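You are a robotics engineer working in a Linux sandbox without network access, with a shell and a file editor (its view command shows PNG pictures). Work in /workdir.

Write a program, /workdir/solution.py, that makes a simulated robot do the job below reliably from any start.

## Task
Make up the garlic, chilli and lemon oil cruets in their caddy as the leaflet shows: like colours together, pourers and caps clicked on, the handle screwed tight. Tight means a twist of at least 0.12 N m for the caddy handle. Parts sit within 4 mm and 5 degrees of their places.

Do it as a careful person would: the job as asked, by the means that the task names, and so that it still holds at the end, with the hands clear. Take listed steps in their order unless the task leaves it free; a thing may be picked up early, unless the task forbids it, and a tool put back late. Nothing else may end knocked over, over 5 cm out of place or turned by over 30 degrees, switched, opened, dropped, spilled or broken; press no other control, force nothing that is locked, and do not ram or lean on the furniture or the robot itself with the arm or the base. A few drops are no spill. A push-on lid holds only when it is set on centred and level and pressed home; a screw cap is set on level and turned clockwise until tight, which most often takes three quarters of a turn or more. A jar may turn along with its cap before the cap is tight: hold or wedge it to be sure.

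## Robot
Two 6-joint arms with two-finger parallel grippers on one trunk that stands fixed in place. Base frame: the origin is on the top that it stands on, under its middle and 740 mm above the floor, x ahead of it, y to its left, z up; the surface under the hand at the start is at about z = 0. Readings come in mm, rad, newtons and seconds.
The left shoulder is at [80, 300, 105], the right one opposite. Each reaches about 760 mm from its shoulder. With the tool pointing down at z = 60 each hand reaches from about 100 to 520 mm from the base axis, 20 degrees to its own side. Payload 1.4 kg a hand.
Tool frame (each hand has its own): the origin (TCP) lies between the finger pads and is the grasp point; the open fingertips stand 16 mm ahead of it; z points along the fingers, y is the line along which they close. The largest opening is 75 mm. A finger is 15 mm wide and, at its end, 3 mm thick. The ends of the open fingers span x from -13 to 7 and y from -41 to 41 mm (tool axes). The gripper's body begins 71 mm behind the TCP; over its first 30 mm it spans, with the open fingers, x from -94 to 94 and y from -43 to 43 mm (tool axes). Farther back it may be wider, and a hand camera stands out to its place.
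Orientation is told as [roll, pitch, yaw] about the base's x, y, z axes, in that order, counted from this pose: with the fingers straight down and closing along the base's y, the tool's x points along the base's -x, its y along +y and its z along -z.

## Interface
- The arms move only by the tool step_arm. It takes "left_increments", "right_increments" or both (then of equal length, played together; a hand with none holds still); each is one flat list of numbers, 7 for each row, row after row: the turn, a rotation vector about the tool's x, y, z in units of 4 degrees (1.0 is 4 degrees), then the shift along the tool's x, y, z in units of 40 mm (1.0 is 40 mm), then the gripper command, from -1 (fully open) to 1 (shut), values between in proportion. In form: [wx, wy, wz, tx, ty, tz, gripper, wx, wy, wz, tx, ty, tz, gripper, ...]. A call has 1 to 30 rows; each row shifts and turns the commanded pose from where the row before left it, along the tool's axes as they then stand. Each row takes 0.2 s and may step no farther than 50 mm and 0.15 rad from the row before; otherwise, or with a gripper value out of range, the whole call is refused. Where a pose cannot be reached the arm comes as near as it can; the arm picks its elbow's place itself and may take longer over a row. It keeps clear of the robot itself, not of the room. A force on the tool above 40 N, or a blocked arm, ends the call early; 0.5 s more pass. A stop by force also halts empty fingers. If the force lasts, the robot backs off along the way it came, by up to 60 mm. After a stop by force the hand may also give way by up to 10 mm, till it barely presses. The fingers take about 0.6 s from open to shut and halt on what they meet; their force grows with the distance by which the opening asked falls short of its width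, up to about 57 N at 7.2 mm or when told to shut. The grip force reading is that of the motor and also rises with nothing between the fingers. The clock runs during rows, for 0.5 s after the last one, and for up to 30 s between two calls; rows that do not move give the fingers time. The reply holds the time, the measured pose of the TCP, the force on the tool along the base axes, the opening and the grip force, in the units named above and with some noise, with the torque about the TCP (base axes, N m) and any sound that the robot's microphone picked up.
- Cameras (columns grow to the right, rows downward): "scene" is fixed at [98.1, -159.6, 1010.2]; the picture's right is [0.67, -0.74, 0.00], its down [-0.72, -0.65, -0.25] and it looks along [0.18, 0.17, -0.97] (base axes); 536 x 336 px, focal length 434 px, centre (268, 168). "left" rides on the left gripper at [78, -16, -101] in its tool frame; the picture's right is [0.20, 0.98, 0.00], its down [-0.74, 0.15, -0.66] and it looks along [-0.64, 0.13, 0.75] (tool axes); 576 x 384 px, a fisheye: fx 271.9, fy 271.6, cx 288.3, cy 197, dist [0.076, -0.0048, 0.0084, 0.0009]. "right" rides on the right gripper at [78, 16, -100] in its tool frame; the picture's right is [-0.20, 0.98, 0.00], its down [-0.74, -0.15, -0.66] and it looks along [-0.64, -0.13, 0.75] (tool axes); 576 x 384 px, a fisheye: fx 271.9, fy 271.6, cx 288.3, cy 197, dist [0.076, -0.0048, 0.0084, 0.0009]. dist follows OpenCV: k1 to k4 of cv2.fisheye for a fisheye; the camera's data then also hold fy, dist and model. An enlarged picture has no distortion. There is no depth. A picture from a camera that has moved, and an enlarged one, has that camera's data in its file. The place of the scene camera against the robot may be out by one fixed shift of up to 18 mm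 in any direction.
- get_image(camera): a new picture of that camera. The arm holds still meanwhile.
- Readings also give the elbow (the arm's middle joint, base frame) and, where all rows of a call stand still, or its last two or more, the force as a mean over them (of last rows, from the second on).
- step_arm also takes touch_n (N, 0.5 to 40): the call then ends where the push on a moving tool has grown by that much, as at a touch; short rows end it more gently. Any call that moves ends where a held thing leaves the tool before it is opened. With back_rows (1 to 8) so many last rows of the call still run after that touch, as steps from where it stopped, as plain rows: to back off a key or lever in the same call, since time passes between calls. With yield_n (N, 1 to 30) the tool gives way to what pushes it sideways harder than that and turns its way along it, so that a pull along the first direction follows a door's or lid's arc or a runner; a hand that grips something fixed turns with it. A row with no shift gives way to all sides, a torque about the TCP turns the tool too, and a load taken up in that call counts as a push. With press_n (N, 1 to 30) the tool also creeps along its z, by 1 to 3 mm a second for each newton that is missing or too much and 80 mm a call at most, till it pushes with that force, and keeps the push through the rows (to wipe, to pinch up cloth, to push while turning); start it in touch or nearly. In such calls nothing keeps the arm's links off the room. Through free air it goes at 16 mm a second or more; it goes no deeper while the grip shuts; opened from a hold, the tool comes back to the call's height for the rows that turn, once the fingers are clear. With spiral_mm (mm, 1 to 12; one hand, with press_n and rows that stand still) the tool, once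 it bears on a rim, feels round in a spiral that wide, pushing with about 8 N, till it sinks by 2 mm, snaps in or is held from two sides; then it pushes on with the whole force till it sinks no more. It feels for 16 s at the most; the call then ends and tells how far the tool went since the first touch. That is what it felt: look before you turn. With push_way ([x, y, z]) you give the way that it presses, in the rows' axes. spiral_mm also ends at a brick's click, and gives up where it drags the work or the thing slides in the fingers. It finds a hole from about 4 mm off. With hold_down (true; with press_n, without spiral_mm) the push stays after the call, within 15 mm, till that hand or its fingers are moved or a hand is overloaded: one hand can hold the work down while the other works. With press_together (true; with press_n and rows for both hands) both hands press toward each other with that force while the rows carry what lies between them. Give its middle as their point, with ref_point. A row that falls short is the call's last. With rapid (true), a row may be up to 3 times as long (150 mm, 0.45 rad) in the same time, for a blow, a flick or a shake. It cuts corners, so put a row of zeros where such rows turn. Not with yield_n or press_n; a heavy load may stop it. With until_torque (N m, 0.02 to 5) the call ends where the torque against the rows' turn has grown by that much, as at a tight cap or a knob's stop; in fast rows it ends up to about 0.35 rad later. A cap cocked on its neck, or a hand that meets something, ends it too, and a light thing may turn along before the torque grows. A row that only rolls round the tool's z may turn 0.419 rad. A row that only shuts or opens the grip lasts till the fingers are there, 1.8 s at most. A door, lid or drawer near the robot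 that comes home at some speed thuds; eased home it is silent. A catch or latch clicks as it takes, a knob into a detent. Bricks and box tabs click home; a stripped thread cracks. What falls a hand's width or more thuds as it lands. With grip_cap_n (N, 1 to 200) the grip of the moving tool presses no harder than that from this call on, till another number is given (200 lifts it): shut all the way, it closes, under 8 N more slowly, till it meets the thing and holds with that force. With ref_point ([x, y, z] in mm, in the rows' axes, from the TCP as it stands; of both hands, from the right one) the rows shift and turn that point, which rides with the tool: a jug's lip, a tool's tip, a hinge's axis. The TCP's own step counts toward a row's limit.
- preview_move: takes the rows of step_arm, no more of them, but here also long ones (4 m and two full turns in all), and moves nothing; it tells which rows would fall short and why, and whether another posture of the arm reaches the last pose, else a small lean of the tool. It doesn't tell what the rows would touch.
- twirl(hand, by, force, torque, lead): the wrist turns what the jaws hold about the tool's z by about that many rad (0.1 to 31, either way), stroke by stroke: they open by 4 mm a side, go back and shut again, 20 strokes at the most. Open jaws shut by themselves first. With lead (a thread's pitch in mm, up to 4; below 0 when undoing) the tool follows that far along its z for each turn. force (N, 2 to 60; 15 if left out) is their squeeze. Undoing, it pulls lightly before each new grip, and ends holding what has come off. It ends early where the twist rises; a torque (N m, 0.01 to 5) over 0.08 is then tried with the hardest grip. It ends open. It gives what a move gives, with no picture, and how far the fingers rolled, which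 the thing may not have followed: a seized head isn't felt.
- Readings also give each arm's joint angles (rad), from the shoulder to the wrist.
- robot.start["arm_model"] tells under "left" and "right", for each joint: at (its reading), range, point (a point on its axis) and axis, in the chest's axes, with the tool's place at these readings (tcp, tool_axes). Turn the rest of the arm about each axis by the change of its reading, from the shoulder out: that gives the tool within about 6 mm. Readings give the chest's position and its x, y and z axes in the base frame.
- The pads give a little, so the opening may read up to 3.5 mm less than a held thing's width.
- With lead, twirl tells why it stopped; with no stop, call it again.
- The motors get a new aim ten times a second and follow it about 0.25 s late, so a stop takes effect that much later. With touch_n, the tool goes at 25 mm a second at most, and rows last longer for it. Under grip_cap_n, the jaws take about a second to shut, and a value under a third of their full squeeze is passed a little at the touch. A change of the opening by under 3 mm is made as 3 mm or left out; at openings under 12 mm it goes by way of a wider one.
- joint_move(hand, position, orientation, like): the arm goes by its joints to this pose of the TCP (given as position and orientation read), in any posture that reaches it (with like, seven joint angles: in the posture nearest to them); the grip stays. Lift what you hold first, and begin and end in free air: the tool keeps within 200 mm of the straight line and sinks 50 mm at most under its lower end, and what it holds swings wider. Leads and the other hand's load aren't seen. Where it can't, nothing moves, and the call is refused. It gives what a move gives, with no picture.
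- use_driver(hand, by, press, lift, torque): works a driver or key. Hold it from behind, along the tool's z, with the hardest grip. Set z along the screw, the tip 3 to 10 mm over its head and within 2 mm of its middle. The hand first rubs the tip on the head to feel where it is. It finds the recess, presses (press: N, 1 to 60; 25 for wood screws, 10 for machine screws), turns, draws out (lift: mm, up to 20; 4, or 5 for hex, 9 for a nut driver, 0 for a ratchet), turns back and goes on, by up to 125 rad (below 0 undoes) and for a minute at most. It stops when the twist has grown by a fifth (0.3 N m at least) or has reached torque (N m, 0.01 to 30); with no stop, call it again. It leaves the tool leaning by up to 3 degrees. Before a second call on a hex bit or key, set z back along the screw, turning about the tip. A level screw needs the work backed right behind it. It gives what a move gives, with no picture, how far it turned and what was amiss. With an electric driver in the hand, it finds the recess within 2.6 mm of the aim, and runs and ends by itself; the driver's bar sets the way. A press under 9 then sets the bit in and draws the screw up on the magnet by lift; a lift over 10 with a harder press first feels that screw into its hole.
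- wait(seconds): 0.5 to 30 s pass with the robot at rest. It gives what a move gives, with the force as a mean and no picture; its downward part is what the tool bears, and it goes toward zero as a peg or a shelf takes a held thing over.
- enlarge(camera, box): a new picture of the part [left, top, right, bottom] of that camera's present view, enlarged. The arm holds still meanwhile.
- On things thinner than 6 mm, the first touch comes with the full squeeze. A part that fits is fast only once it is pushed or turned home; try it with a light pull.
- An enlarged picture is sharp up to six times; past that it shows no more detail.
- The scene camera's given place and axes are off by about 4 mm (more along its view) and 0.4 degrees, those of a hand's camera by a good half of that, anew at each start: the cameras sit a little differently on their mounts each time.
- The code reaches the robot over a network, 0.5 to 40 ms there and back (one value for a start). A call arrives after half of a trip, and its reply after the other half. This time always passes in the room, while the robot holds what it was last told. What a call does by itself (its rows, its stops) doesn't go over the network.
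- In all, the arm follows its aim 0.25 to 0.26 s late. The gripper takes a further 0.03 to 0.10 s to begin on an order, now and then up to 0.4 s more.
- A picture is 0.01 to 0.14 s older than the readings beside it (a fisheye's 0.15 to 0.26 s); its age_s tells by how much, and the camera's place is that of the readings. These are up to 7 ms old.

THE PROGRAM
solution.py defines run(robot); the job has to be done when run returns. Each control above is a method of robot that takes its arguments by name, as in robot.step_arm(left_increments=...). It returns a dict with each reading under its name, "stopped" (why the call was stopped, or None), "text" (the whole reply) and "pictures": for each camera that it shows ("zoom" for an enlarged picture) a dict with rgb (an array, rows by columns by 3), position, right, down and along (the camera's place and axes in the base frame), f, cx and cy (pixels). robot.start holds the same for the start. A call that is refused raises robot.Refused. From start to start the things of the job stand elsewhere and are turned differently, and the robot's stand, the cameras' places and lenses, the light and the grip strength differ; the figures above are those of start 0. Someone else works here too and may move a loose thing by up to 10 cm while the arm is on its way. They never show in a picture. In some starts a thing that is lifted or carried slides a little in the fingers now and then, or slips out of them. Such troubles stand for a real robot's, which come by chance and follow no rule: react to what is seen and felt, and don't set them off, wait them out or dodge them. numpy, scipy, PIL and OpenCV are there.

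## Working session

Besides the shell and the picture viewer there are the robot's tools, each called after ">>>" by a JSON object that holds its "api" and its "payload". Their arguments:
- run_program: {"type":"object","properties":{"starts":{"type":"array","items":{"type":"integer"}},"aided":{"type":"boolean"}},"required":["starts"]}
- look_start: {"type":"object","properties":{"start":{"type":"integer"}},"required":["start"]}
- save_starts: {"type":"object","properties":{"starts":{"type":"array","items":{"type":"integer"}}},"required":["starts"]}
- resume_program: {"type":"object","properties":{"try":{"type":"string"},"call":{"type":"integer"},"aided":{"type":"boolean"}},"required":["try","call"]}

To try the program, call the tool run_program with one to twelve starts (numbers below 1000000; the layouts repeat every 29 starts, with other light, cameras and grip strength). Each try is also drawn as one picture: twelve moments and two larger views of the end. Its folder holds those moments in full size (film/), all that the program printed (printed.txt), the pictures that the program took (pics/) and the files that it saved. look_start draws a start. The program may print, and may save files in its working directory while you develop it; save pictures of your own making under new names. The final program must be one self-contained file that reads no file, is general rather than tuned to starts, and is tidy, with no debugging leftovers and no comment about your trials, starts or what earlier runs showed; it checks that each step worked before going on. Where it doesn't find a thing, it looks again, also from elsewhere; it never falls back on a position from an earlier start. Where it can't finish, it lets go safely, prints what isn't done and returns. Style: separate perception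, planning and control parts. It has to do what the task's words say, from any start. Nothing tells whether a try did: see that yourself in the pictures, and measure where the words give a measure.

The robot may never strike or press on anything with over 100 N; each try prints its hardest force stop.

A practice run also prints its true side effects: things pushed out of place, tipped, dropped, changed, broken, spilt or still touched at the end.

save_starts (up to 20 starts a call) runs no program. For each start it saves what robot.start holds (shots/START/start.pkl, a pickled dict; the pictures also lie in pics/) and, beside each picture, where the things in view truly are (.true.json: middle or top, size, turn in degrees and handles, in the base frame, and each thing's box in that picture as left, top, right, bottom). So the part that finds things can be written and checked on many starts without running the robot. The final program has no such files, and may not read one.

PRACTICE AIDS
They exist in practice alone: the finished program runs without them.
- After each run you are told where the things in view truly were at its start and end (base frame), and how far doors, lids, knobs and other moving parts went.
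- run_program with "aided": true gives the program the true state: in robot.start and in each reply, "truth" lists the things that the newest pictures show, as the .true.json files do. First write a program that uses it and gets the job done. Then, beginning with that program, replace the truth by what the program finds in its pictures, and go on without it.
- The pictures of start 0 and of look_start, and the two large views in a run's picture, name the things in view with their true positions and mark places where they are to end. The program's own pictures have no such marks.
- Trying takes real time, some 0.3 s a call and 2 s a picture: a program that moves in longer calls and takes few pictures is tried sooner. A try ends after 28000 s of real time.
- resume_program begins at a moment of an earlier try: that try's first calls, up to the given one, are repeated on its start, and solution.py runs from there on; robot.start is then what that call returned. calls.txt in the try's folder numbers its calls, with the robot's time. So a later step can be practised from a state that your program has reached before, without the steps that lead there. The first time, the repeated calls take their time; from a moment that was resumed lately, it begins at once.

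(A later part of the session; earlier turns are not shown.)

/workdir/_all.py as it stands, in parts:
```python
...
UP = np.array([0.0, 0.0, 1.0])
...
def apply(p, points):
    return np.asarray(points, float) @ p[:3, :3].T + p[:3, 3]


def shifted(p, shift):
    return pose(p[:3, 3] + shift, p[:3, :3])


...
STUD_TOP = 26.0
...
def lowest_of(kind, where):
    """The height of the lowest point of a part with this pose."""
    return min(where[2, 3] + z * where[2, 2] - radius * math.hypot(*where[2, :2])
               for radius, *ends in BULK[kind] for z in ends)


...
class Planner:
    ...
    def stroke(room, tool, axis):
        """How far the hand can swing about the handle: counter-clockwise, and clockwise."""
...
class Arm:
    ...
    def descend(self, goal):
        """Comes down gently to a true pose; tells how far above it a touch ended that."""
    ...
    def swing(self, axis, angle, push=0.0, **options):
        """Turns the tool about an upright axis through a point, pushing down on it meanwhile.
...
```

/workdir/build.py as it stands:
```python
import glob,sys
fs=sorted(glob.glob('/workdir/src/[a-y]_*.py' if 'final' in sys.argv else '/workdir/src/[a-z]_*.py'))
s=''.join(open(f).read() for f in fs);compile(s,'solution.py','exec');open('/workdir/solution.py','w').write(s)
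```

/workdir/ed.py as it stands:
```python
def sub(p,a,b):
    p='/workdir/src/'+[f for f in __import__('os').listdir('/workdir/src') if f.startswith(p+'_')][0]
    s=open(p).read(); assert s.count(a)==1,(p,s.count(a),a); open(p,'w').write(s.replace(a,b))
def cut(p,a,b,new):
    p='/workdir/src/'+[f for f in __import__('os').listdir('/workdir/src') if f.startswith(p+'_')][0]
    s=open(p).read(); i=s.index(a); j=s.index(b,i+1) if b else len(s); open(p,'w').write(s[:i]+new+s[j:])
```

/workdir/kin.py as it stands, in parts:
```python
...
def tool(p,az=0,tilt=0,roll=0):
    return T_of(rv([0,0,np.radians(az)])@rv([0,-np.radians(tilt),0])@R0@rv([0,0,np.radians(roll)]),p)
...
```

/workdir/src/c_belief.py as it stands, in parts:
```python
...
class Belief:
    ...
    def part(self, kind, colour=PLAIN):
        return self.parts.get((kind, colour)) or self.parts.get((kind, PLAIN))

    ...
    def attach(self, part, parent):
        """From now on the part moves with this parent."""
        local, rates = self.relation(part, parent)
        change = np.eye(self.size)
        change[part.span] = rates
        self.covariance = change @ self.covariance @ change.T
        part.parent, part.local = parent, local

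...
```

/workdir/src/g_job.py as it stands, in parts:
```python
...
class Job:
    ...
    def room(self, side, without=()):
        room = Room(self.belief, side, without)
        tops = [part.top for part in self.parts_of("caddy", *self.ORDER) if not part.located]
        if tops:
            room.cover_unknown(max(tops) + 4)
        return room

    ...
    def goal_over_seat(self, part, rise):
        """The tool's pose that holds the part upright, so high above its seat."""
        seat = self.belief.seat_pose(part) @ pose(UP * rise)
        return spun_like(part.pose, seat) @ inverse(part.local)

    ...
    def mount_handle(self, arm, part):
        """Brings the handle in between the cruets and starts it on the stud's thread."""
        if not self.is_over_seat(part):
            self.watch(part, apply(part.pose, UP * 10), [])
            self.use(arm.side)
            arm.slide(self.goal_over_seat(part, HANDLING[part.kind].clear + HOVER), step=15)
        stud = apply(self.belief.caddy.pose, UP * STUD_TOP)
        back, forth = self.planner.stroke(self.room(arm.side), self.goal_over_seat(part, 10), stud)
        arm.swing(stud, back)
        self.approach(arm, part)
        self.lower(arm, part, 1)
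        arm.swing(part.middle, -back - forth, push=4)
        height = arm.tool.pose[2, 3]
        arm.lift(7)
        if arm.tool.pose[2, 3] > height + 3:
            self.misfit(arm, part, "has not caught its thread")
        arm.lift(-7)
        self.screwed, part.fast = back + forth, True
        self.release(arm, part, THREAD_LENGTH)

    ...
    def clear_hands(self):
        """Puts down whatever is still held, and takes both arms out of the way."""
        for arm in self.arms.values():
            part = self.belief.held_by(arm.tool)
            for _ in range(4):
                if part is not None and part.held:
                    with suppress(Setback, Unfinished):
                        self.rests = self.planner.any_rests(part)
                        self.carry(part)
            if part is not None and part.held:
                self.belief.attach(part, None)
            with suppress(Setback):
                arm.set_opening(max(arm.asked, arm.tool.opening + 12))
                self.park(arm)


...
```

```bash
cd /workdir && python3 - <<'E'
from ed import *
sub('g','''        stud = apply(self.belief.caddy.pose, UP * STUD_TOP)
        back, forth = self.planner.stroke(self.room(arm.side), self.goal_over_seat(part, 10), stud)
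        arm.swing(stud, back)
''','''        stud, room = apply(self.belief.caddy.pose, UP * STUD_TOP), self.room(arm.side)
        back, forth = self.planner.stroke(room, self.goal_over_seat(part, 10), stud)
        back = min(back, self.planner.stroke(room, arm.tool.pose, stud)[0])
        arm.swing(stud, back)
''')
sub('g','''            if part is not None and part.held:
                self.belief.attach(part, None)
''','''            if part is not None and part.held:
                with suppress(Setback):
                    arm.descend(shifted(arm.tool.pose, -UP * lowest_of(part.kind, part.pose)))
                self.belief.attach(part, None)
''')
E
cat t2.py; cat src/c_belief.py; echo '{"resume":"032_start225","call":508}' > cfg.json && python3 build.py
```

```text
from dev import *
def fake(st,flip=0):
    S=pickle.load(open(f'shots/{st}/start.pkl','rb'));B=Belief(S);T=truth(st)
    for p in B.parts.values():
        n=TN.get(p.name)
        if n not in T or p.kind=='tray': continue
        t=T[n];c=np.array(t['centre'])
        if p.kind=='caddy':W=pose(c*[1,1,0],rot(UP*(t['yaw']+90)*DEG))
        elif t['tilt']>45:W=lying_pose('cap',c*[1,1,0]+UP*(4 if c[2]>10 else 0),(t['yaw']+flip)*DEG)
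        else:W=pose([*c[:2],4])
        B.put(p,None,W);p.known=p.found=True
    B.place_trays()
    return B
def park(B,side):
    t=B.tools[side];t.set_reading(t.kinematics.chain(parking_joints(t.kinematics))[0])
def tilt(g): return np.degrees(np.arctan2(g[2,0]*-1,-g[2,2]))
if __name__=='__main__':
  for st in eval(sys.argv[1]):
    B=fake(st,float(sys.argv[2]) if len(sys.argv)>2 else 0);PL=Planner(B);out=[];t0=time.time()
    for s in SIDES:park(B,s)
    for k in('cruet','infuser','pourer','cap','handle'):
        for c in (COLOURS if k!='handle' else [PLAIN]):
          p=B.part(k,c);sup,loc=B.seat_of(p)
          if len(sys.argv)>3 and p.upright: B.put(p,sup,loc);continue
          for n in range(4):
            pk=PL.next_pick(p)
            if pk is None: out.append(p.name+' NONE');break
            t=B.tools[pk.side];room=Room(B,pk.side);q=room.joints(shifted(p.pose@pk.grasp,UP*pk.rise))[0];pa=room.path(q,pk.opening)
            t.set_reading(shifted(p.pose@pk.grasp,UP*30));B.put(p,t,inverse(pk.grasp));room=Room(B,pk.side)
            pl=PL.placing(room,p,pk.grasp,pk.width,pk.rests);q=room.joints(pl.way[-1])[0];pb=room.path(q,HANDLING[k].width)
            s='%s%s:%s%.0f/%.0f%s%s'%(p.name[0],k[:2],pk.side[0],tilt(pk.grasp),pk.cost,'X' if pa is None else '','Y' if pb is None else '')
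            if k=='handle': s+=' str%s'%np.degrees(PL.stroke(Room(B,pk.side,[p]),pl.way[0],B.caddy.middle)).round()
            park(B,pk.side)
            if pk.rests is None: out.append(s);break
            e=pl.way[0]@inverse(pk.grasp);out.append(s+'>%s l%.0f'%(e[:2,3].round(),np.degrees(lean_of(e))))
            B.put(p,None,pose([*e[:2,3],B.floor_heights(e[None,:3,3])[0]]) if lean_of(e)<.5 else e)
          B.put(p,sup,loc)
    print(st,'%.0fs'%(time.time()-t0),' '.join(out),flush=True)


# ======================================================================
# Perception: what is believed about the arms and the parts
# ======================================================================

class Frame:
    """An uncertain pose in the frame of its parent, or of the base if it has none."""

    size = 6

    def __init__(self, parent=None, local=None):
        self.parent, self.local = parent, np.eye(4) if local is None else local
        self.span = None

    @property
    def pose(self):
        return self.local if self.parent is None else self.parent.pose @ self.local

    @property
    def root(self):
        return self if self.parent is None else self.parent.root

    def own_rates(self):
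        return adjoint(self.pose)

    def correct(self, errors):
        self.local = self.local @ motion(errors)


class Tool(Frame):
    """Where a tool truly is.

    Each joint is off its reading by an offset, a share of its angle, a sag under
    the arm's weight, and a drift that changes as the arm moves. The postures in
    which the arm has been found to get no farther are barred.
    """

    size = 24
    SIGMAS = DEG * np.array([2, 2, 2, 2, 2, 2,
                             0.7, 0.7, 0.7, 0.7, 0.7, 0.7,
                             0, 0.25, 0.9, 0.9, 0.9, 0.9,
                             0.15, 0.2, 0.25, 0.3, 0.3, 0.3])
    DRIFT_ANGLE = 1.0
    REST = np.array([0, 0.2, 1.5, 1.2, math.pi / 2, 0])

    def __init__(self, start, side):
        super().__init__()
        self.side, self.kinematics = side, Kinematics(start, side)
        self.errors, self.suspect, self.barred = np.zeros(self.size), [], []
        self.opening = start[side + "_width"]
        self.set_reading(read_pose(start, side))
        self.lens = Picture(start["pictures"][side], None)
        self.camera = Frame(self, inverse(self.reading) @ self.lens.given_pose)

    def error_terms(self, q):
        return np.hstack([np.eye(6), np.diag(q - self.REST),
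                          np.diag(self.kinematics.weight_torques(q)), np.eye(6)])

    def set_reading(self, reading):
        self.reading, self.read_joints = reading, self.kinematics.solve(reading)
        self.terms = self.error_terms(self.read_joints)
        self.correct(0)

    def correct(self, errors):
        self.errors = self.errors + errors
        self.joints = self.read_joints + self.terms @ self.errors
        self.local = self.kinematics.chain(self.joints)[0]

    def own_rates(self):
        return self.kinematics.joint_twists(self.joints) @ self.terms

    @staticmethod
    def gap_to(joints, postures):
        """About how far, in mm, a posture stays from the neighbourhood of each of these."""
        return min((np.abs(joints - each) @ JOINT_LEVERS - 80 for each in postures),
                   default=math.inf)

    def note_failure(self):
        """A posture in which a pick has failed is suspect at first, and barred the next time."""
        again = self.gap_to(self.joints, self.suspect) < 0
        (self.barred if again else self.suspect).append(self.joints)

    def joints_to_read(self, joints, rounds=3):
        """What the joints read when they truly stand at these angles."""
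        read = joints - (self.joints - self.read_joints)
        for _ in range(rounds):
            read = joints - self.error_terms(read) @ self.errors
        return read

    def pose_to_read(self, tool):
        """What the tool reads when it truly has this pose."""
        joints = self.kinematics.solve(tool)
        return None if joints is None else self.kinematics.chain(self.joints_to_read(joints))[0]


class Part(Frame):
    """A thing on the table.

    It is known from its first sight on, found while it is not lost, and disturbed
    once it has been lost. It is fast once it has clicked or caught its thread. While
    it is held, grip is its width between the fingers; rested counts how often it has
    been put down on the table.
    """

    def __init__(self, kind, colour=PLAIN):
        super().__init__()
        self.kind, self.colour = kind, colour
        self.name = f"{COLOURS.get(colour, '')} {kind}".strip()
        self.known = self.found = self.disturbed = self.fast = self.seated = False
        self.grip, self.rested = None, 0

    @property
    def middle(self):
        return apply(self.pose, UP * height_of(self.kind) / 2)

    @property
    def top(self):
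        """The height that it reaches to, or would on a tray if it is not found."""
        if not self.found:
            return TRAY_FLOOR + height_of(self.kind)
        return self.middle[2] + height_of(self.kind) / 2

    @property
    def located(self):
        """Whether it is found, and so is all that it sits on."""
        return self.found and getattr(self.parent, "located", True)

    @property
    def held(self):
        return isinstance(self.parent, Tool)

    @property
    def upright(self):
        return lean_of(self.pose) < 25 * DEG


class Belief:
    """A Kalman filter over the errors of both arms, their cameras and all parts."""

    MOUNT_SIGMAS = np.array([2, 2, 3, 0.25 * DEG, 0.25 * DEG, 0.25 * DEG])

    def __init__(self, start):
        self.tools = {side: Tool(start, side) for side in SIDES}
        self.parts = {(kind, colour): Part(kind, colour) for colour in COLOURS
                      for kind in ("cruet", "infuser", "pourer", "cap", "infuser stand")}
        self.parts.update({(kind, PLAIN): Part(kind)
                           for kind in ("caddy", "handle", "handle stand", "tray")})
        self.caddy, self.tray = self.part("caddy"), self.part("tray")
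        self.cruet_tray = None
        self.frames = [*self.tools.values(), *(tool.camera for tool in self.tools.values()),
                       *self.parts.values()]
        self.size = 0
        for frame in self.frames:
            frame.span = slice(self.size, self.size + frame.size)
            self.size += frame.size
        self.covariance = np.zeros((self.size, self.size))
        for tool in self.tools.values():
            self.covariance[tool.span, tool.span] = np.diag(tool.SIGMAS ** 2)
            self.covariance[tool.camera.span, tool.camera.span] = np.diag(self.MOUNT_SIGMAS ** 2)

    def part(self, kind, colour=PLAIN):
        return self.parts.get((kind, colour)) or self.parts.get((kind, PLAIN))

    def found_parts(self):
        return [part for part in self.parts.values() if part.located]

    def held_by(self, tool):
        return next((part for part in self.parts.values() if part.parent is tool), None)

    def seat_of(self, part):
        """What a part belongs on, and the pose it belongs in, in that thing's frame."""
        handling = HANDLING[part.kind]
        place = ring_place(part.colour) if part.kind == "cruet" else UP * handling.seat
        return self.part(handling.support, part.colour), pose(place)

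    def seat_pose(self, part):
        support, local = self.seat_of(part)
        return support.pose @ local

    def floor_heights(self, points):
        """The height of the top that a loose thing would rest on at each point."""
        heights = np.zeros(len(points))
        if self.tray.known:
            local = apply(inverse(self.tray.pose), points)
            heights[np.all(np.abs(local[:, :2]) < TRAY_HALF, axis=1)] = TRAY_FLOOR
            heights[np.hypot(*(points - self.cruet_tray)[:, :2].T) < 125] = TRAY_FLOOR
        return heights

    def rates(self, frame):
        """The twist (base frame) that each error of the belief gives a frame."""
        if frame is None:
            return np.zeros((6, self.size))
        rates = self.rates(frame.parent)
        rates[:, frame.span] += frame.own_rates()
        return rates

    def relation(self, frame, to):
        """A frame's pose in another, and the twist (own frame) that each error gives it there."""
        local = frame.pose if to is None else inverse(to.pose) @ frame.pose
        return local, adjoint(inverse(frame.pose)) @ (self.rates(frame) - self.rates(to))

    def spread(self, rates):
        return rates @ self.covariance @ rates.T

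    def doubt_of(self, rates, point, axes=3):
        """The widest sigma, along the first so many axes, of a point that moves at these rates."""
        return math.sqrt(np.linalg.eigvalsh(self.spread(adjoint(pose(-point))[:axes] @ rates)).max())

    def doubt_of_reach(self, tool, joints, part):
        """How far the lasting errors of an arm may put its tool off a part, in a posture."""
        rates = -self.rates(part)
        terms = tool.error_terms(joints)
        terms[:, -6:] = 0
        rates[:, tool.span] += tool.kinematics.joint_twists(joints) @ terms
        return self.doubt_of(rates, tool.kinematics.chain(joints)[0][:3, 3])

    def doubt_of_fit(self, part):
        """How far, sideways, a part's foot may be from where it is believed over its seat."""
        rates = self.rates(part) - self.rates(self.seat_of(part)[0])
        return self.doubt_of(rates, part.pose[:3, 3], 2)

    def learn(self, rates, information, pull):
        """Takes in a measurement of the twist that these rates give."""
        shared = self.covariance @ rates.T
        gain = shared @ np.linalg.inv(np.eye(len(pull)) + information @ rates @ shared)
        self.covariance -= gain @ information @ shared.T
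        self.covariance = (self.covariance + self.covariance.T) / 2
        errors = gain @ pull
        for frame in self.frames:
            frame.correct(errors[frame.span])

    def take_reading(self, side, reading):
        tool = self.tools[side]
        before = tool.read_joints
        tool.set_reading(reading)
        self.let_drift(tool, np.abs(tool.read_joints - before).sum())

    def let_drift(self, tool, angle):
        """The arm's drift changes as it does over so much motion of its joints."""
        keep = math.exp(-angle / tool.DRIFT_ANGLE)
        drift = slice(tool.span.stop - 6, tool.span.stop)
        self.covariance[drift] *= keep
        self.covariance[:, drift] *= keep
        self.covariance[drift, drift] += np.diag(tool.SIGMAS[-6:] ** 2) * (1 - keep ** 2)
        tool.correct(np.r_[np.zeros(18), (keep - 1) * tool.errors[-6:]])

    def doubt_arm(self, tool):
        """Allows that the arm's errors have been misjudged."""
        self.covariance[tool.span, tool.span] += np.diag((0.15 * tool.SIGMAS) ** 2)

    def put(self, part, parent, local):
        """Forgets where a part was, and takes it to be just here."""
        part.parent, part.local = parent, local
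        self.covariance[part.span] = 0
        self.covariance[:, part.span] = 0

    def loosen(self, frame, shift, turn, about=None):
        """Adds doubt (mm, degrees) along the axes of the pose about, or else its own."""
        carry = np.eye(6) if about is None else adjoint(inverse(frame.pose) @ about)
        sigmas = np.r_[np.ones(3) * shift, np.ones(3) * turn * DEG]
        self.covariance[frame.span, frame.span] += carry @ np.diag(sigmas ** 2) @ carry.T

    def attach(self, part, parent):
        """From now on the part moves with this parent."""
        local, rates = self.relation(part, parent)
        change = np.eye(self.size)
        change[part.span] = rates
        self.covariance = change @ self.covariance @ change.T
        part.parent, part.local = parent, local

    def require(self, part, to, wanted, shift, turn, axes=None):
        """Takes in that the part has the wanted pose in the frame to, give or take so much."""
        local, rates = self.relation(part, to)
        carry = np.eye(6) if axes is None else adjoint(inverse(axes) @ local)
        sigmas = np.r_[np.ones(3) * shift, np.ones(3) * turn * DEG]
        information = carry.T @ np.diag(sigmas ** -2.0) @ carry
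        self.learn(rates, information, information @ twist_of(inverse(local) @ wanted))

    def grasp(self, part, tool):
        """The fingers have closed on the part: it lies midway between them and goes with them."""
        self.attach(part, tool)
        axis = part.local[:3, 2]
        nearest = part.local[:3, 3] + axis * (axis @ (UP * 8 - part.local[:3, 3]))
        squared = rot_vector(rot_onto(axis, unit(axis * [1, 0, 1])))
        if abs(axis[1]) > 0.7:
            nearest = apply(part.local, UP * height_of(part.kind) / 2)
            squared = rot_vector(rot_onto(axis, unit(axis * [0, 1, 0])))
        wanted = shifted(turned(part.local, squared, nearest), nearest * [0, -1, 0])
        turn = max(2, norm(squared) / DEG)
        self.loosen(part, (0.3, 3, 0.3), (turn, 0.7, turn), tool.pose @ pose(UP * 8))
        self.require(part, tool, wanted, (1e3, 0.25, 1e3), (0.7, 1e3, 0.7), pose(nearest))
        self.let_drift(tool, 0.3)

    def resting_pose(self, part):
        """The pose in which a part would rest on the top under it."""
        under = (part.pose[:3, 3] if part.upright else part.middle) * [1, 1, 0]
        under[2] = self.floor_heights(under[None])[0]
        if part.upright:
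            return pose(under)
        return lying_pose(part.kind, under, heading_of(part.pose[:3, 2]))

    def let_go(self, part):
        """The part has been left on the table, where it settles."""
        part.rested += 1
        self.put(part, None, self.resting_pose(part))
        self.loosen(part, (3, 3, 0.5), (0.2, 0.2, 0 if part.upright else 8), pose(part.middle))

    def rest_on_floor(self, part):
        """Takes in that a loose part rests on the top under it, if it nearly does."""
        local, resting = part.pose, self.resting_pose(part)
        if (abs(lowest_of(part.kind, local) - lowest_of(part.kind, resting)) < 4
                and abs(lean_of(local) - lean_of(resting)) < 10 * DEG
                and not 100 < norm((part.middle - self.cruet_tray)[:2]) < CRUET_TRAY_RADIUS):
            squared = rot_vector(rot_onto(local[:3, 2], resting[:3, 2]))
            wanted = set_on(part.kind, turned(local, squared, part.middle),
                            lowest_of(part.kind, resting))
            self.require(part, None, wanted, (1e3, 1e3, 0.5), (1, 1, 1e3), pose(part.middle))

    def place_trays(self):
        """Places the trays and the stands by the parts that stand on them."""
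        for part in self.parts.values():
            if part.kind.endswith("stand"):
                self.put(part, self.part(part.kind.split()[0], part.colour), pose())
                self.attach(part, None)
                part.known = part.found = True
        self.cruet_tray = np.mean([part.middle * [1, 1, 0] for part in self.parts.values()
                                   if part.kind in ("cruet", "handle")], axis=0)
        row = np.array([self.part("infuser", colour).middle for colour in COLOURS])
        pourers = np.mean([self.part("pourer", colour).middle for colour in COLOURS], axis=0)
        back = np.cross(np.linalg.svd(row - row.mean(axis=0))[2][0], UP)
        heading = heading_of(back * (back @ (row.mean(axis=0) - pourers)))
        middle = row.mean(axis=0) * [1, 1, 0] - STAND_ROW * level(heading)
        anchor = self.part("infuser", RED)
        self.put(self.tray, anchor, inverse(anchor.pose) @ pose(middle, rot(UP * heading)))
        self.attach(self.tray, None)
        self.loosen(self.tray, (1.5, 1.5, 0), (0, 0, 0.7))
        self.tray.known = self.tray.found = True
```

```bash
cd /workdir && cat src/a_model.py; cat truth.py
```

```text
"""Makes up three oil cruets in their caddy, in the order of the leaflet.

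The program has five parts: models of the robot and of the parts, perception,
planning, control, and the job itself. Lengths are in mm, angles in rad, and a
pose is a 4 x 4 matrix in the base frame unless its name says otherwise.
"""
import itertools
import math
import re
from collections import Counter, namedtuple
from contextlib import contextmanager, suppress

import cv2
import numpy as np
from scipy.spatial import ConvexHull

# ======================================================================
# Models: geometry
# ======================================================================

DEG = math.pi / 180
UP = np.array([0.0, 0.0, 1.0])
TOOL_DOWN = np.diag([-1.0, 1.0, -1.0])


def norm(v):
    return float(np.linalg.norm(v))


def unit(v):
    return v / (np.linalg.norm(v, axis=-1, keepdims=True) + 1e-12)


def ramp(x, low, high):
    return np.clip((x - low) / (high - low), 0, 1)


def wrap(angle):
    return (angle + math.pi) % (2 * math.pi) - math.pi


def level(heading):
    """The level unit vector with this heading."""
    return np.array([math.cos(heading), math.sin(heading), 0.0])


def heading_of(v):
    return math.atan2(v[1], v[0])


def rot(vector):
    return cv2.Rodrigues(np.array(vector, float))[0]


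def rot_vector(matrix):
    skew = (matrix - matrix.T)[[2, 0, 1], [1, 2, 0]] / 2
    cos = (np.trace(matrix) - 1) / 2
    if cos < -0.9:
        return cv2.Rodrigues(np.ascontiguousarray(matrix))[0].ravel()
    return unit(skew) * math.atan2(norm(skew), cos)


def rot_onto(a, b):
    """The least rotation that takes direction a to direction b."""
    axis = np.cross(a, b)
    if norm(axis) < 1e-9:
        axis = np.cross(a, [0.6, 0.8, 0.0])
    return rot(unit(axis) * math.atan2(norm(np.cross(a, b)), np.dot(a, b)))


def pose(position=(0, 0, 0), rotation=None):
    out = np.eye(4)
    out[:3, 3] = position
    if rotation is not None:
        out[:3, :3] = rotation
    return out


def inverse(p):
    return pose(-p[:3, :3].T @ p[:3, 3], p[:3, :3].T)


def apply(p, points):
    return np.asarray(points, float) @ p[:3, :3].T + p[:3, 3]


def shifted(p, shift):
    return pose(p[:3, 3] + shift, p[:3, :3])


def turned(p, vector, about):
    """The pose p turned by a rotation vector about a point."""
    r = rot(vector)
    return pose(about - r @ about, r) @ p


def motion(twist):
    """The small motion with this shift (first three) and turn (last three)."""
    return pose(twist[:3], rot(twist[3:]))


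def twist_of(p):
    return np.r_[p[:3, 3], rot_vector(p[:3, :3])]


def adjoint(p):
    """Takes twists from the frame p to the frame that p is given in."""
    out = np.zeros((6, 6))
    out[:3, :3] = out[3:, 3:] = p[:3, :3]
    out[:3, 3:] = np.cross(p[:3, 3], p[:3, :3].T).T
    return out


def lean_of(p):
    """How far the z axis of a pose is from upright."""
    return math.acos(np.clip(p[2, 2], -1, 1))


def between(a, b, share):
    turn = rot_vector(a[:3, :3].T @ b[:3, :3])
    return pose(a[:3, 3] + share * (b[:3, 3] - a[:3, 3]), a[:3, :3] @ rot(share * turn))


def steps_in(a, b, shift, turn):
    """How many steps of this shift and turn lie between two poses."""
    change = twist_of(inverse(a) @ b)
    return max(norm(change[:3]) / shift, norm(change[3:]) / turn)


def spun_like(model, p):
    """The pose p, turned about its z axis to be as near as can be to the model pose."""
    return pose(p[:3, 3], rot_onto(model[:3, 2], p[:3, 2]) @ model[:3, :3])


def tool_rotation(heading, tilt):
    """Fingers down with the camera behind, then tilted forward to the heading."""
    return rot(UP * heading) @ rot([0, -tilt, 0]) @ TOOL_DOWN


# ======================================================================
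# Models: the robot
# ======================================================================

SIDES = ("left", "right")
MOVING_JOINTS = [0, 1, 3, 4, 5, 6]
JOINT_LEVERS = np.array([600, 600, 450, 330, 260, 140])
MAX_OPENING = 75.0
FINGERTIP = 16.0

# The two edges of a finger that its camera sees against the background, from
# the tip back: x, distance outward from the pad's face, z (tool axes).
FINGER_BACK = np.array([(-5.6, 0.3, 16), (-18.6, 0.27, 1.6), (-39.5, 1.7, -21.6),
                        (-56, 2.84, -39.6)])
FINGER_FRONT = np.array([(5.4, 2.94, 14.9), (5.55, 7.65, -11.9), (5.7, 12.4, -23.7),
                         (5.7, 18.8, -39)])


def other_side(side):
    return SIDES[side == SIDES[0]]


def read_pose(reading, side):
    """The tool's pose as a reading gives it."""
    roll, pitch, yaw = np.eye(3) * reading[side + "_orientation"]
    return pose(reading[side + "_position"], rot(yaw) @ rot(pitch) @ rot(roll) @ TOOL_DOWN)


class Kinematics:
    """An arm as its motors reckon it: a base turn, three pitch joints, a side tilt, a roll."""

    SHOULDER_OUT, UPPER_ARM, FOREARM, WRIST_DROP = 20.0, 264.0, np.array([245.0, 0, 60.0]), 74.0
    WRIST_IN_TOOL = np.array([-44.0, 0.0, -166.3])
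    LINK_KG = (1.2, 0.9, 0.6, 1.0)
    STIFFNESS = np.array([80, 80, 80, 10, 10, 10]) * 1000.0

    def __init__(self, start, side):
        model = start["arm_model"][side]
        self.limits = np.array(model["range"])[MOVING_JOINTS]
        self.base = np.array([*model["point"][0][:2], start["chest position"][2]])
        self.hand = math.copysign(1, model["axis"][0][2])

    def chain(self, q):
        """The tool's pose, a point on each joint's axis, and these axes."""
        frame = rot(UP * self.hand * q[0])
        across = frame[:, 1]
        shoulder = self.base + self.SHOULDER_OUT * frame[:, 0]
        elbow = shoulder + frame @ rot([0, q[1], 0]) @ (self.UPPER_ARM * UP)
        pitch = elbow + frame @ rot([0, q[1] + q[2] - math.pi / 2, 0]) @ self.FOREARM
        frame = frame @ rot([0, q[1] + q[2] + q[3] - math.pi, 0])
        wrist = pitch - self.WRIST_DROP * frame[:, 2]
        side_axis = -self.hand * frame[:, 0]
        frame = rot(side_axis * (q[4] - math.pi / 2)) @ frame
        roll_axis = -self.hand * frame[:, 2]
        frame = rot(roll_axis * q[5]) @ frame @ TOOL_DOWN
        tool = pose(wrist - frame @ self.WRIST_IN_TOOL, frame)
        points = np.array([self.base, shoulder, elbow, pitch, wrist, wrist])
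        axes = np.array([self.hand * UP, across, across, across, side_axis, roll_axis])
        return tool, points, axes

    def solve(self, tool):
        """Joint angles for a tool pose, whatever their limits; None beyond the arm's length."""
        wrist = apply(tool, self.WRIST_IN_TOOL) - self.base
        turn = heading_of(wrist)
        m = rot(-UP * turn) @ tool[:3, :3] @ TOOL_DOWN
        pitch = math.atan2(m[0, 2], m[2, 2])
        out = math.hypot(*wrist[:2]) - self.SHOULDER_OUT + self.WRIST_DROP * math.sin(pitch)
        high = wrist[2] + self.WRIST_DROP * math.cos(pitch)
        span, upper, fore = math.hypot(out, high), self.UPPER_ARM, norm(self.FOREARM)
        bend = (span ** 2 - upper ** 2 - fore ** 2) / (2 * upper * fore)
        if abs(bend) >= 1:
            return None
        bend = math.acos(bend)
        shoulder = math.atan2(out, high) - math.atan2(
            fore * math.sin(bend), upper + fore * math.cos(bend))
        elbow = bend + math.atan2(self.FOREARM[2], self.FOREARM[0])
        return np.array([self.hand * turn, shoulder, elbow, pitch + math.pi - shoulder - elbow,
                         math.pi / 2 + self.hand * math.asin(np.clip(m[1, 2], -1, 1)),
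                         -self.hand * math.atan2(m[1, 0], m[1, 1])])

    def joint_twists(self, q):
        """The twist (base frame) that each joint gives the tool, as columns."""
        _, points, axes = self.chain(q)
        return np.vstack([np.cross(points, axes).T, axes.T])

    def aim_for(self, tool, force, point):
        """The pose to command so that the soft arm stands at tool and pushes so at a point."""
        q = self.solve(tool)
        torques = self.joint_twists(q).T @ np.r_[force, np.cross(point, force)]
        return self.chain(q + torques / self.STIFFNESS)[0]

    def weight_torques(self, q):
        """Roughly what the arm's own weight loads each joint with, in N m."""
        tool, points, axes = self.chain(q)
        middles = [*(points[1:4] + points[2:5]) / 2, apply(tool, [-35, 0, -100])]
        torques = np.zeros(6)
        for middle, kg, joints in zip(middles, self.LINK_KG, (2, 3, 4, 6)):
            arm = middle - points[:joints]
            torques[:joints] += 0.00981 * kg * (
                arm[:, 0] * axes[:joints, 1] - arm[:, 1] * axes[:joints, 0])
        return torques


# ======================================================================
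# Models: the parts
# ======================================================================

PLAIN, WHITE, RED, YELLOW, OWN = range(5)
COLOURS = {WHITE: "white", RED: "red", YELLOW: "yellow"}
TRAY_FLOOR, TRAY_RIM = 4.0, 10.0
TRAY_HALF = np.array([115.0, 120.0])
STAND_ROW = 70.0
CRUET_TRAY_RADIUS = 152.0
CADDY_FLOOR = 14.0
RING_SPREAD = 52.0
STUD_TOP = 26.0


class Lathe:
    """A surface of revolution about an upright axis.

    profile: (radius, height) corners, going outward, up, then inward.
    tint: its colour, one for all faces or one for each.
    creases: the corners that show as an edge even where both faces are seen.
    trust: how much its edges count in a fit.
    """

    def __init__(self, profile, tint=PLAIN, creases=(), trust=1.0, opaque=True, at=(0, 0, 0)):
        self.profile = np.array(profile, float)
        self.tints = np.broadcast_to(tint, len(profile) - 1)
        self.creases, self.trust, self.opaque = creases, trust, opaque
        self.at = np.array(at, float)


def ring_place(colour):
    """The middle of a ring's floor in the caddy's frame."""
    return RING_SPREAD * level(120 * DEG * (colour - WHITE)) + CADDY_FLOOR * UP


RING = [(29, 0), (31.5, 0), (31.5, 15.3), (30.8, 16), (27.5, 16), (26.8, 15.3), (26.8, 0), (29, 0)]
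# The first lathe of a part is its head: the piece that is easiest to pick out.
SHAPES = {
    "caddy": [
        Lathe([(0, 2), (88, 2), (88, 12), (86, 14), (0, 14)], trust=0.4),
        Lathe([(0, 14), (3, 14), (3, 25), (2, STUD_TOP), (0, STUD_TOP)]),
        *[Lathe(RING, colour, at=ring_place(colour)) for colour in COLOURS]],
    "cruet": [
        Lathe([(26, 55), (26, 40), (26.2, 40), (26.2, 70), (26, 70), (26, 55)],
              (PLAIN, OWN, OWN, OWN, PLAIN), creases=(2, 3)),
        Lathe([(0, 0), (24, 0), (26, 2), (26, 39), (25.9, 39)], trust=0.3, opaque=False),
        Lathe([(26, 74), (19, 92), (19, 100), (22, 100), (22, 103), (19, 103), (19, 114),
               (18, 115), (0, 115)], trust=0.3, opaque=False)],
    "infuser": [
        Lathe([(0, 85), (18, 85), (18, 88), (12.5, 88), (12.5, 98), (11.5, 99), (0, 99)],
              OWN, creases=(2, 4)),
        Lathe([(0, 0), (10, 0), *[(14, z) for z in (5, 7.5, 26, 28, 45, 47, 64, 66, 85)], (0, 85)],
              creases=range(3, 10), trust=0.25)],
    "pourer": [
        Lathe([(0, 0), (23.5, 0), (23.5, 29), (21.5, 31), (0, 31)], OWN, creases=(2,)),
        Lathe([(7, 31), (7, 41.7), (4, 41.7), (4, 57), (3, 58), (0, 58)], trust=0.5)],
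    "cap": [
        Lathe([(0, 19), (4.5, 19), (4.5, 0), (8, 0), (8, 19.2), (5.2, 22), (0, 22)], OWN)],
    "handle": [
        Lathe([(0, 190), (7, 190), (14, 196), (14, 214), (10, 220), (0, 220)]),
        Lathe([(0, 0), (9, 0), (9, 24), (4, 30), (4, 190)], creases=(2,))],
    "infuser stand": [
        Lathe([(0, 0), (20, 0), (20, 21.5), (16, 21.5), (16, 1), (0, 1)], creases=(2,))],
    "handle stand": [
        Lathe([(0, 0), (13, 0), (13, 20), (10, 20), (10, 1), (0, 1)], creases=(2,))],
    "tray": [],
    "ring": [Lathe(RING, OWN)],
}

# The room that each kind of thing takes up, as cylinders: radius, foot, top.
BULK = {
    "caddy": [(88, 0, 14), (84, 14, 30)],
    "cruet": [(26, 0, 80), (22.5, 80, 115)],
    "infuser": [(14, 0, 85), (18, 85, 88), (12.5, 88, 99)],
    "pourer": [(23.5, 0, 31), (7, 31, 42), (4, 42, 58)],
    "cap": [(8, 0, 22)],
    "handle": [(9, 0, 30), (4, 30, 190), (14, 190, 220)],
    "infuser stand": [(20, 0, 21.5)],
    "handle stand": [(13, 0, 20)],
    "tray": [(0, 0, TRAY_RIM)],
}

# How a part is handled: the width it is gripped by, the lowest that a fingertip
# may come on it, what it sits on and how high on that, how far above its seat it
# comes clear and how far above it the fit gets close, the hardest push on it, the
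# lean from which it rights itself, and the heights about its seat worth a look.
Handling = namedtuple("Handling", "width lowest support seat clear entry push rights sight")
HANDLING = {
    "cruet": Handling(52, 51, "caddy", CADDY_FLOOR, 16, 16, 0, 10 * DEG, (0, 16)),
    "infuser": Handling(25, 90.5, "cruet", 30, 85, 85, 0, 0, (0, 85)),
    "pourer": Handling(47, 8, "cruet", 103.7, 26, 14.5, 30, 14 * DEG, (-65, 0)),
    "cap": Handling(16, 5, "pourer", 42, 16, 16, 24, 16 * DEG, (-42, 0)),
    "handle": Handling(28, 194, "caddy", CADDY_FLOOR, 16, 12, 0, 0, (0, 55)),
}
THREAD_LENGTH, THREAD_PITCH = 4.0, 1.0
TIGHT_TWIST = 0.22

# Other places by which a fallen part can be held, only to lay it down elsewhere:
# how high on it, and how wide it is there.
OTHER_HOLDS = {"cruet": [(55, 52), (25, 52)], "infuser": [(55, 28), (30, 28)],
               "pourer": [(15, 47)], "cap": [(10, 16)], "handle": [(140, 8), (170, 8), (90, 8)]}
# The slope of a part's axis when it lies on its side.
LYING_SLOPE = {"cruet": 0, "infuser": 4 / 85, "pourer": 0, "cap": 0, "handle": 5 / 196}


def height_of(kind):
    return BULK[kind][-1][2]


def width_of(kind):
    return 2 * max(radius for radius, _, _ in BULK[kind])


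def head_of(kind):
    """The middle of a part's head, in its own frame."""
    heights = SHAPES[kind][0].profile[:, 1]
    return UP * (heights.min() + heights.max()) / 2


def lowest_of(kind, where):
    """The height of the lowest point of a part with this pose."""
    return min(where[2, 3] + z * where[2, 2] - radius * math.hypot(*where[2, :2])
               for radius, *ends in BULK[kind] for z in ends)


def set_on(kind, where, floor):
    """A part's pose, raised or lowered till the part touches a top of this height."""
    return shifted(where, UP * (floor - lowest_of(kind, where)))


def leaning_pose(kind, under, heading, lean):
    """A part that touches a top, its middle over the point under, leaning toward the heading."""
    rotation = rot(UP * heading) @ rot([0, lean, 0])
    return set_on(kind, pose(under - rotation[:, 2] * height_of(kind) / 2, rotation), under[2])


def lying_pose(kind, under, heading):
    return leaning_pose(kind, under, heading, math.pi / 2 - LYING_SLOPE[kind])


def end_for_end(kind, where):
    """A part's pose, turned over about its middle."""
    return where @ pose(UP * height_of(kind), rot([math.pi, 0, 0]))


def directions(count, only_level):
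    """(heading, lean) pairs, as dense as if so many were spread evenly over the sphere."""
    if only_level:
        return [(heading, math.pi / 2) for heading in np.arange(0, 2 * math.pi, 3 / count ** 0.5)]
    index = np.arange(count)
    return zip(index * math.pi * (3 - math.sqrt(5)), np.arccos(1 - 2 * (index + 0.5) / count))
import json,glob
def truth(st):
    T={}
    for s in (st%29+58,st%29+29,st%29):
        for f in glob.glob(f'/workdir/shots/{s}/pics/*.true.json'):
            for t in json.load(open(f))['things']:T[t['name']]=t
    return T
```

>>> {"api": "resume_program", "payload": {"try": "032_start225", "call": 508}}

```text
start 225: the program ran to its end; ended at 1207 s after 192 calls; force stops 0; side effects: none; picture: runs/033_start225/film.png
truly, at the start (base frame, mm): cruet caddy middle [233.0, -155.0, 15.0], turned 177.0 degrees; garlic oil cruet middle [275.0, 25.0, 62.0], turned -80.0 degrees; garlic infuser middle [386.0, -494.0, 54.0], turned -90.0 degrees; chilli oil cruet middle [385.0, 44.0, 62.0], turned -80.0 degrees; chilli infuser middle [387.0, -344.0, 54.0], turned -90.0 degrees; lemon oil cruet middle [280.0, 125.0, 62.0], turned -80.0 degrees; lemon infuser middle [387.0, -419.0, 54.0], turned -90.0 degrees; white pourer middle [309.0, -418.0, 33.0], turned -90.0 degrees; white spout cap middle [243.0, -348.0, 15.0], turned -90.0 degrees; red pourer middle [308.0, -496.0, 33.0], turned -90.0 degrees; red spout cap middle [243.0, -418.0, 15.0], turned -90.0 degrees; yellow pourer middle [309.0, -340.0, 33.0], turned -90.0 degrees; yellow spout cap middle [219.0, -520.0, 11.0], turned 165.0 degrees; caddy handle middle [384.0, 143.0, 114.0], turned -80.0 degrees; cruet tray middle [328.0, 82.0, 13.0],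 turned -80.0 degrees; pourer tray middle [317.0, -418.0, 13.0], turned -90.0 degrees
truly, at the end (base frame, mm): cruet caddy middle [230.0, -155.0, 15.0], turned 174.0 degrees; garlic oil cruet middle [225.0, -206.0, 72.0], turned -132.0 degrees; garlic infuser middle [226.0, -206.0, 94.0], turned -51.0 degrees; chilli oil cruet middle [277.0, -134.0, 72.0], turned -117.0 degrees; chilli infuser middle [277.0, -134.0, 94.0], turned -38.0 degrees; lemon oil cruet middle [188.0, -124.0, 72.0], turned -117.0 degrees; lemon infuser middle [187.0, -124.0, 94.0], turned -23.0 degrees; white pourer middle [225.0, -206.0, 147.0], turned -35.0 degrees; white spout cap middle [225.0, -206.0, 171.0], turned -22.0 degrees; red pourer middle [277.0, -134.0, 147.0], turned -7.0 degrees; red spout cap middle [277.0, -134.0, 171.0], turned -7.0 degrees; yellow pourer middle [188.0, -124.0, 147.0], turned -67.0 degrees; yellow spout cap middle [188.0, -124.0, 173.0], turned -162.0 degrees; caddy handle middle [230.0, -155.0, 124.0], turned -98.0 degrees; pourer tray middle [317.0, -418.0, 13.0], turned -90.0 degrees; leaflet middle [593.0, -365.0, 133.0], turned -84.0 degrees
calls 700 pics 18 cpu 26
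```

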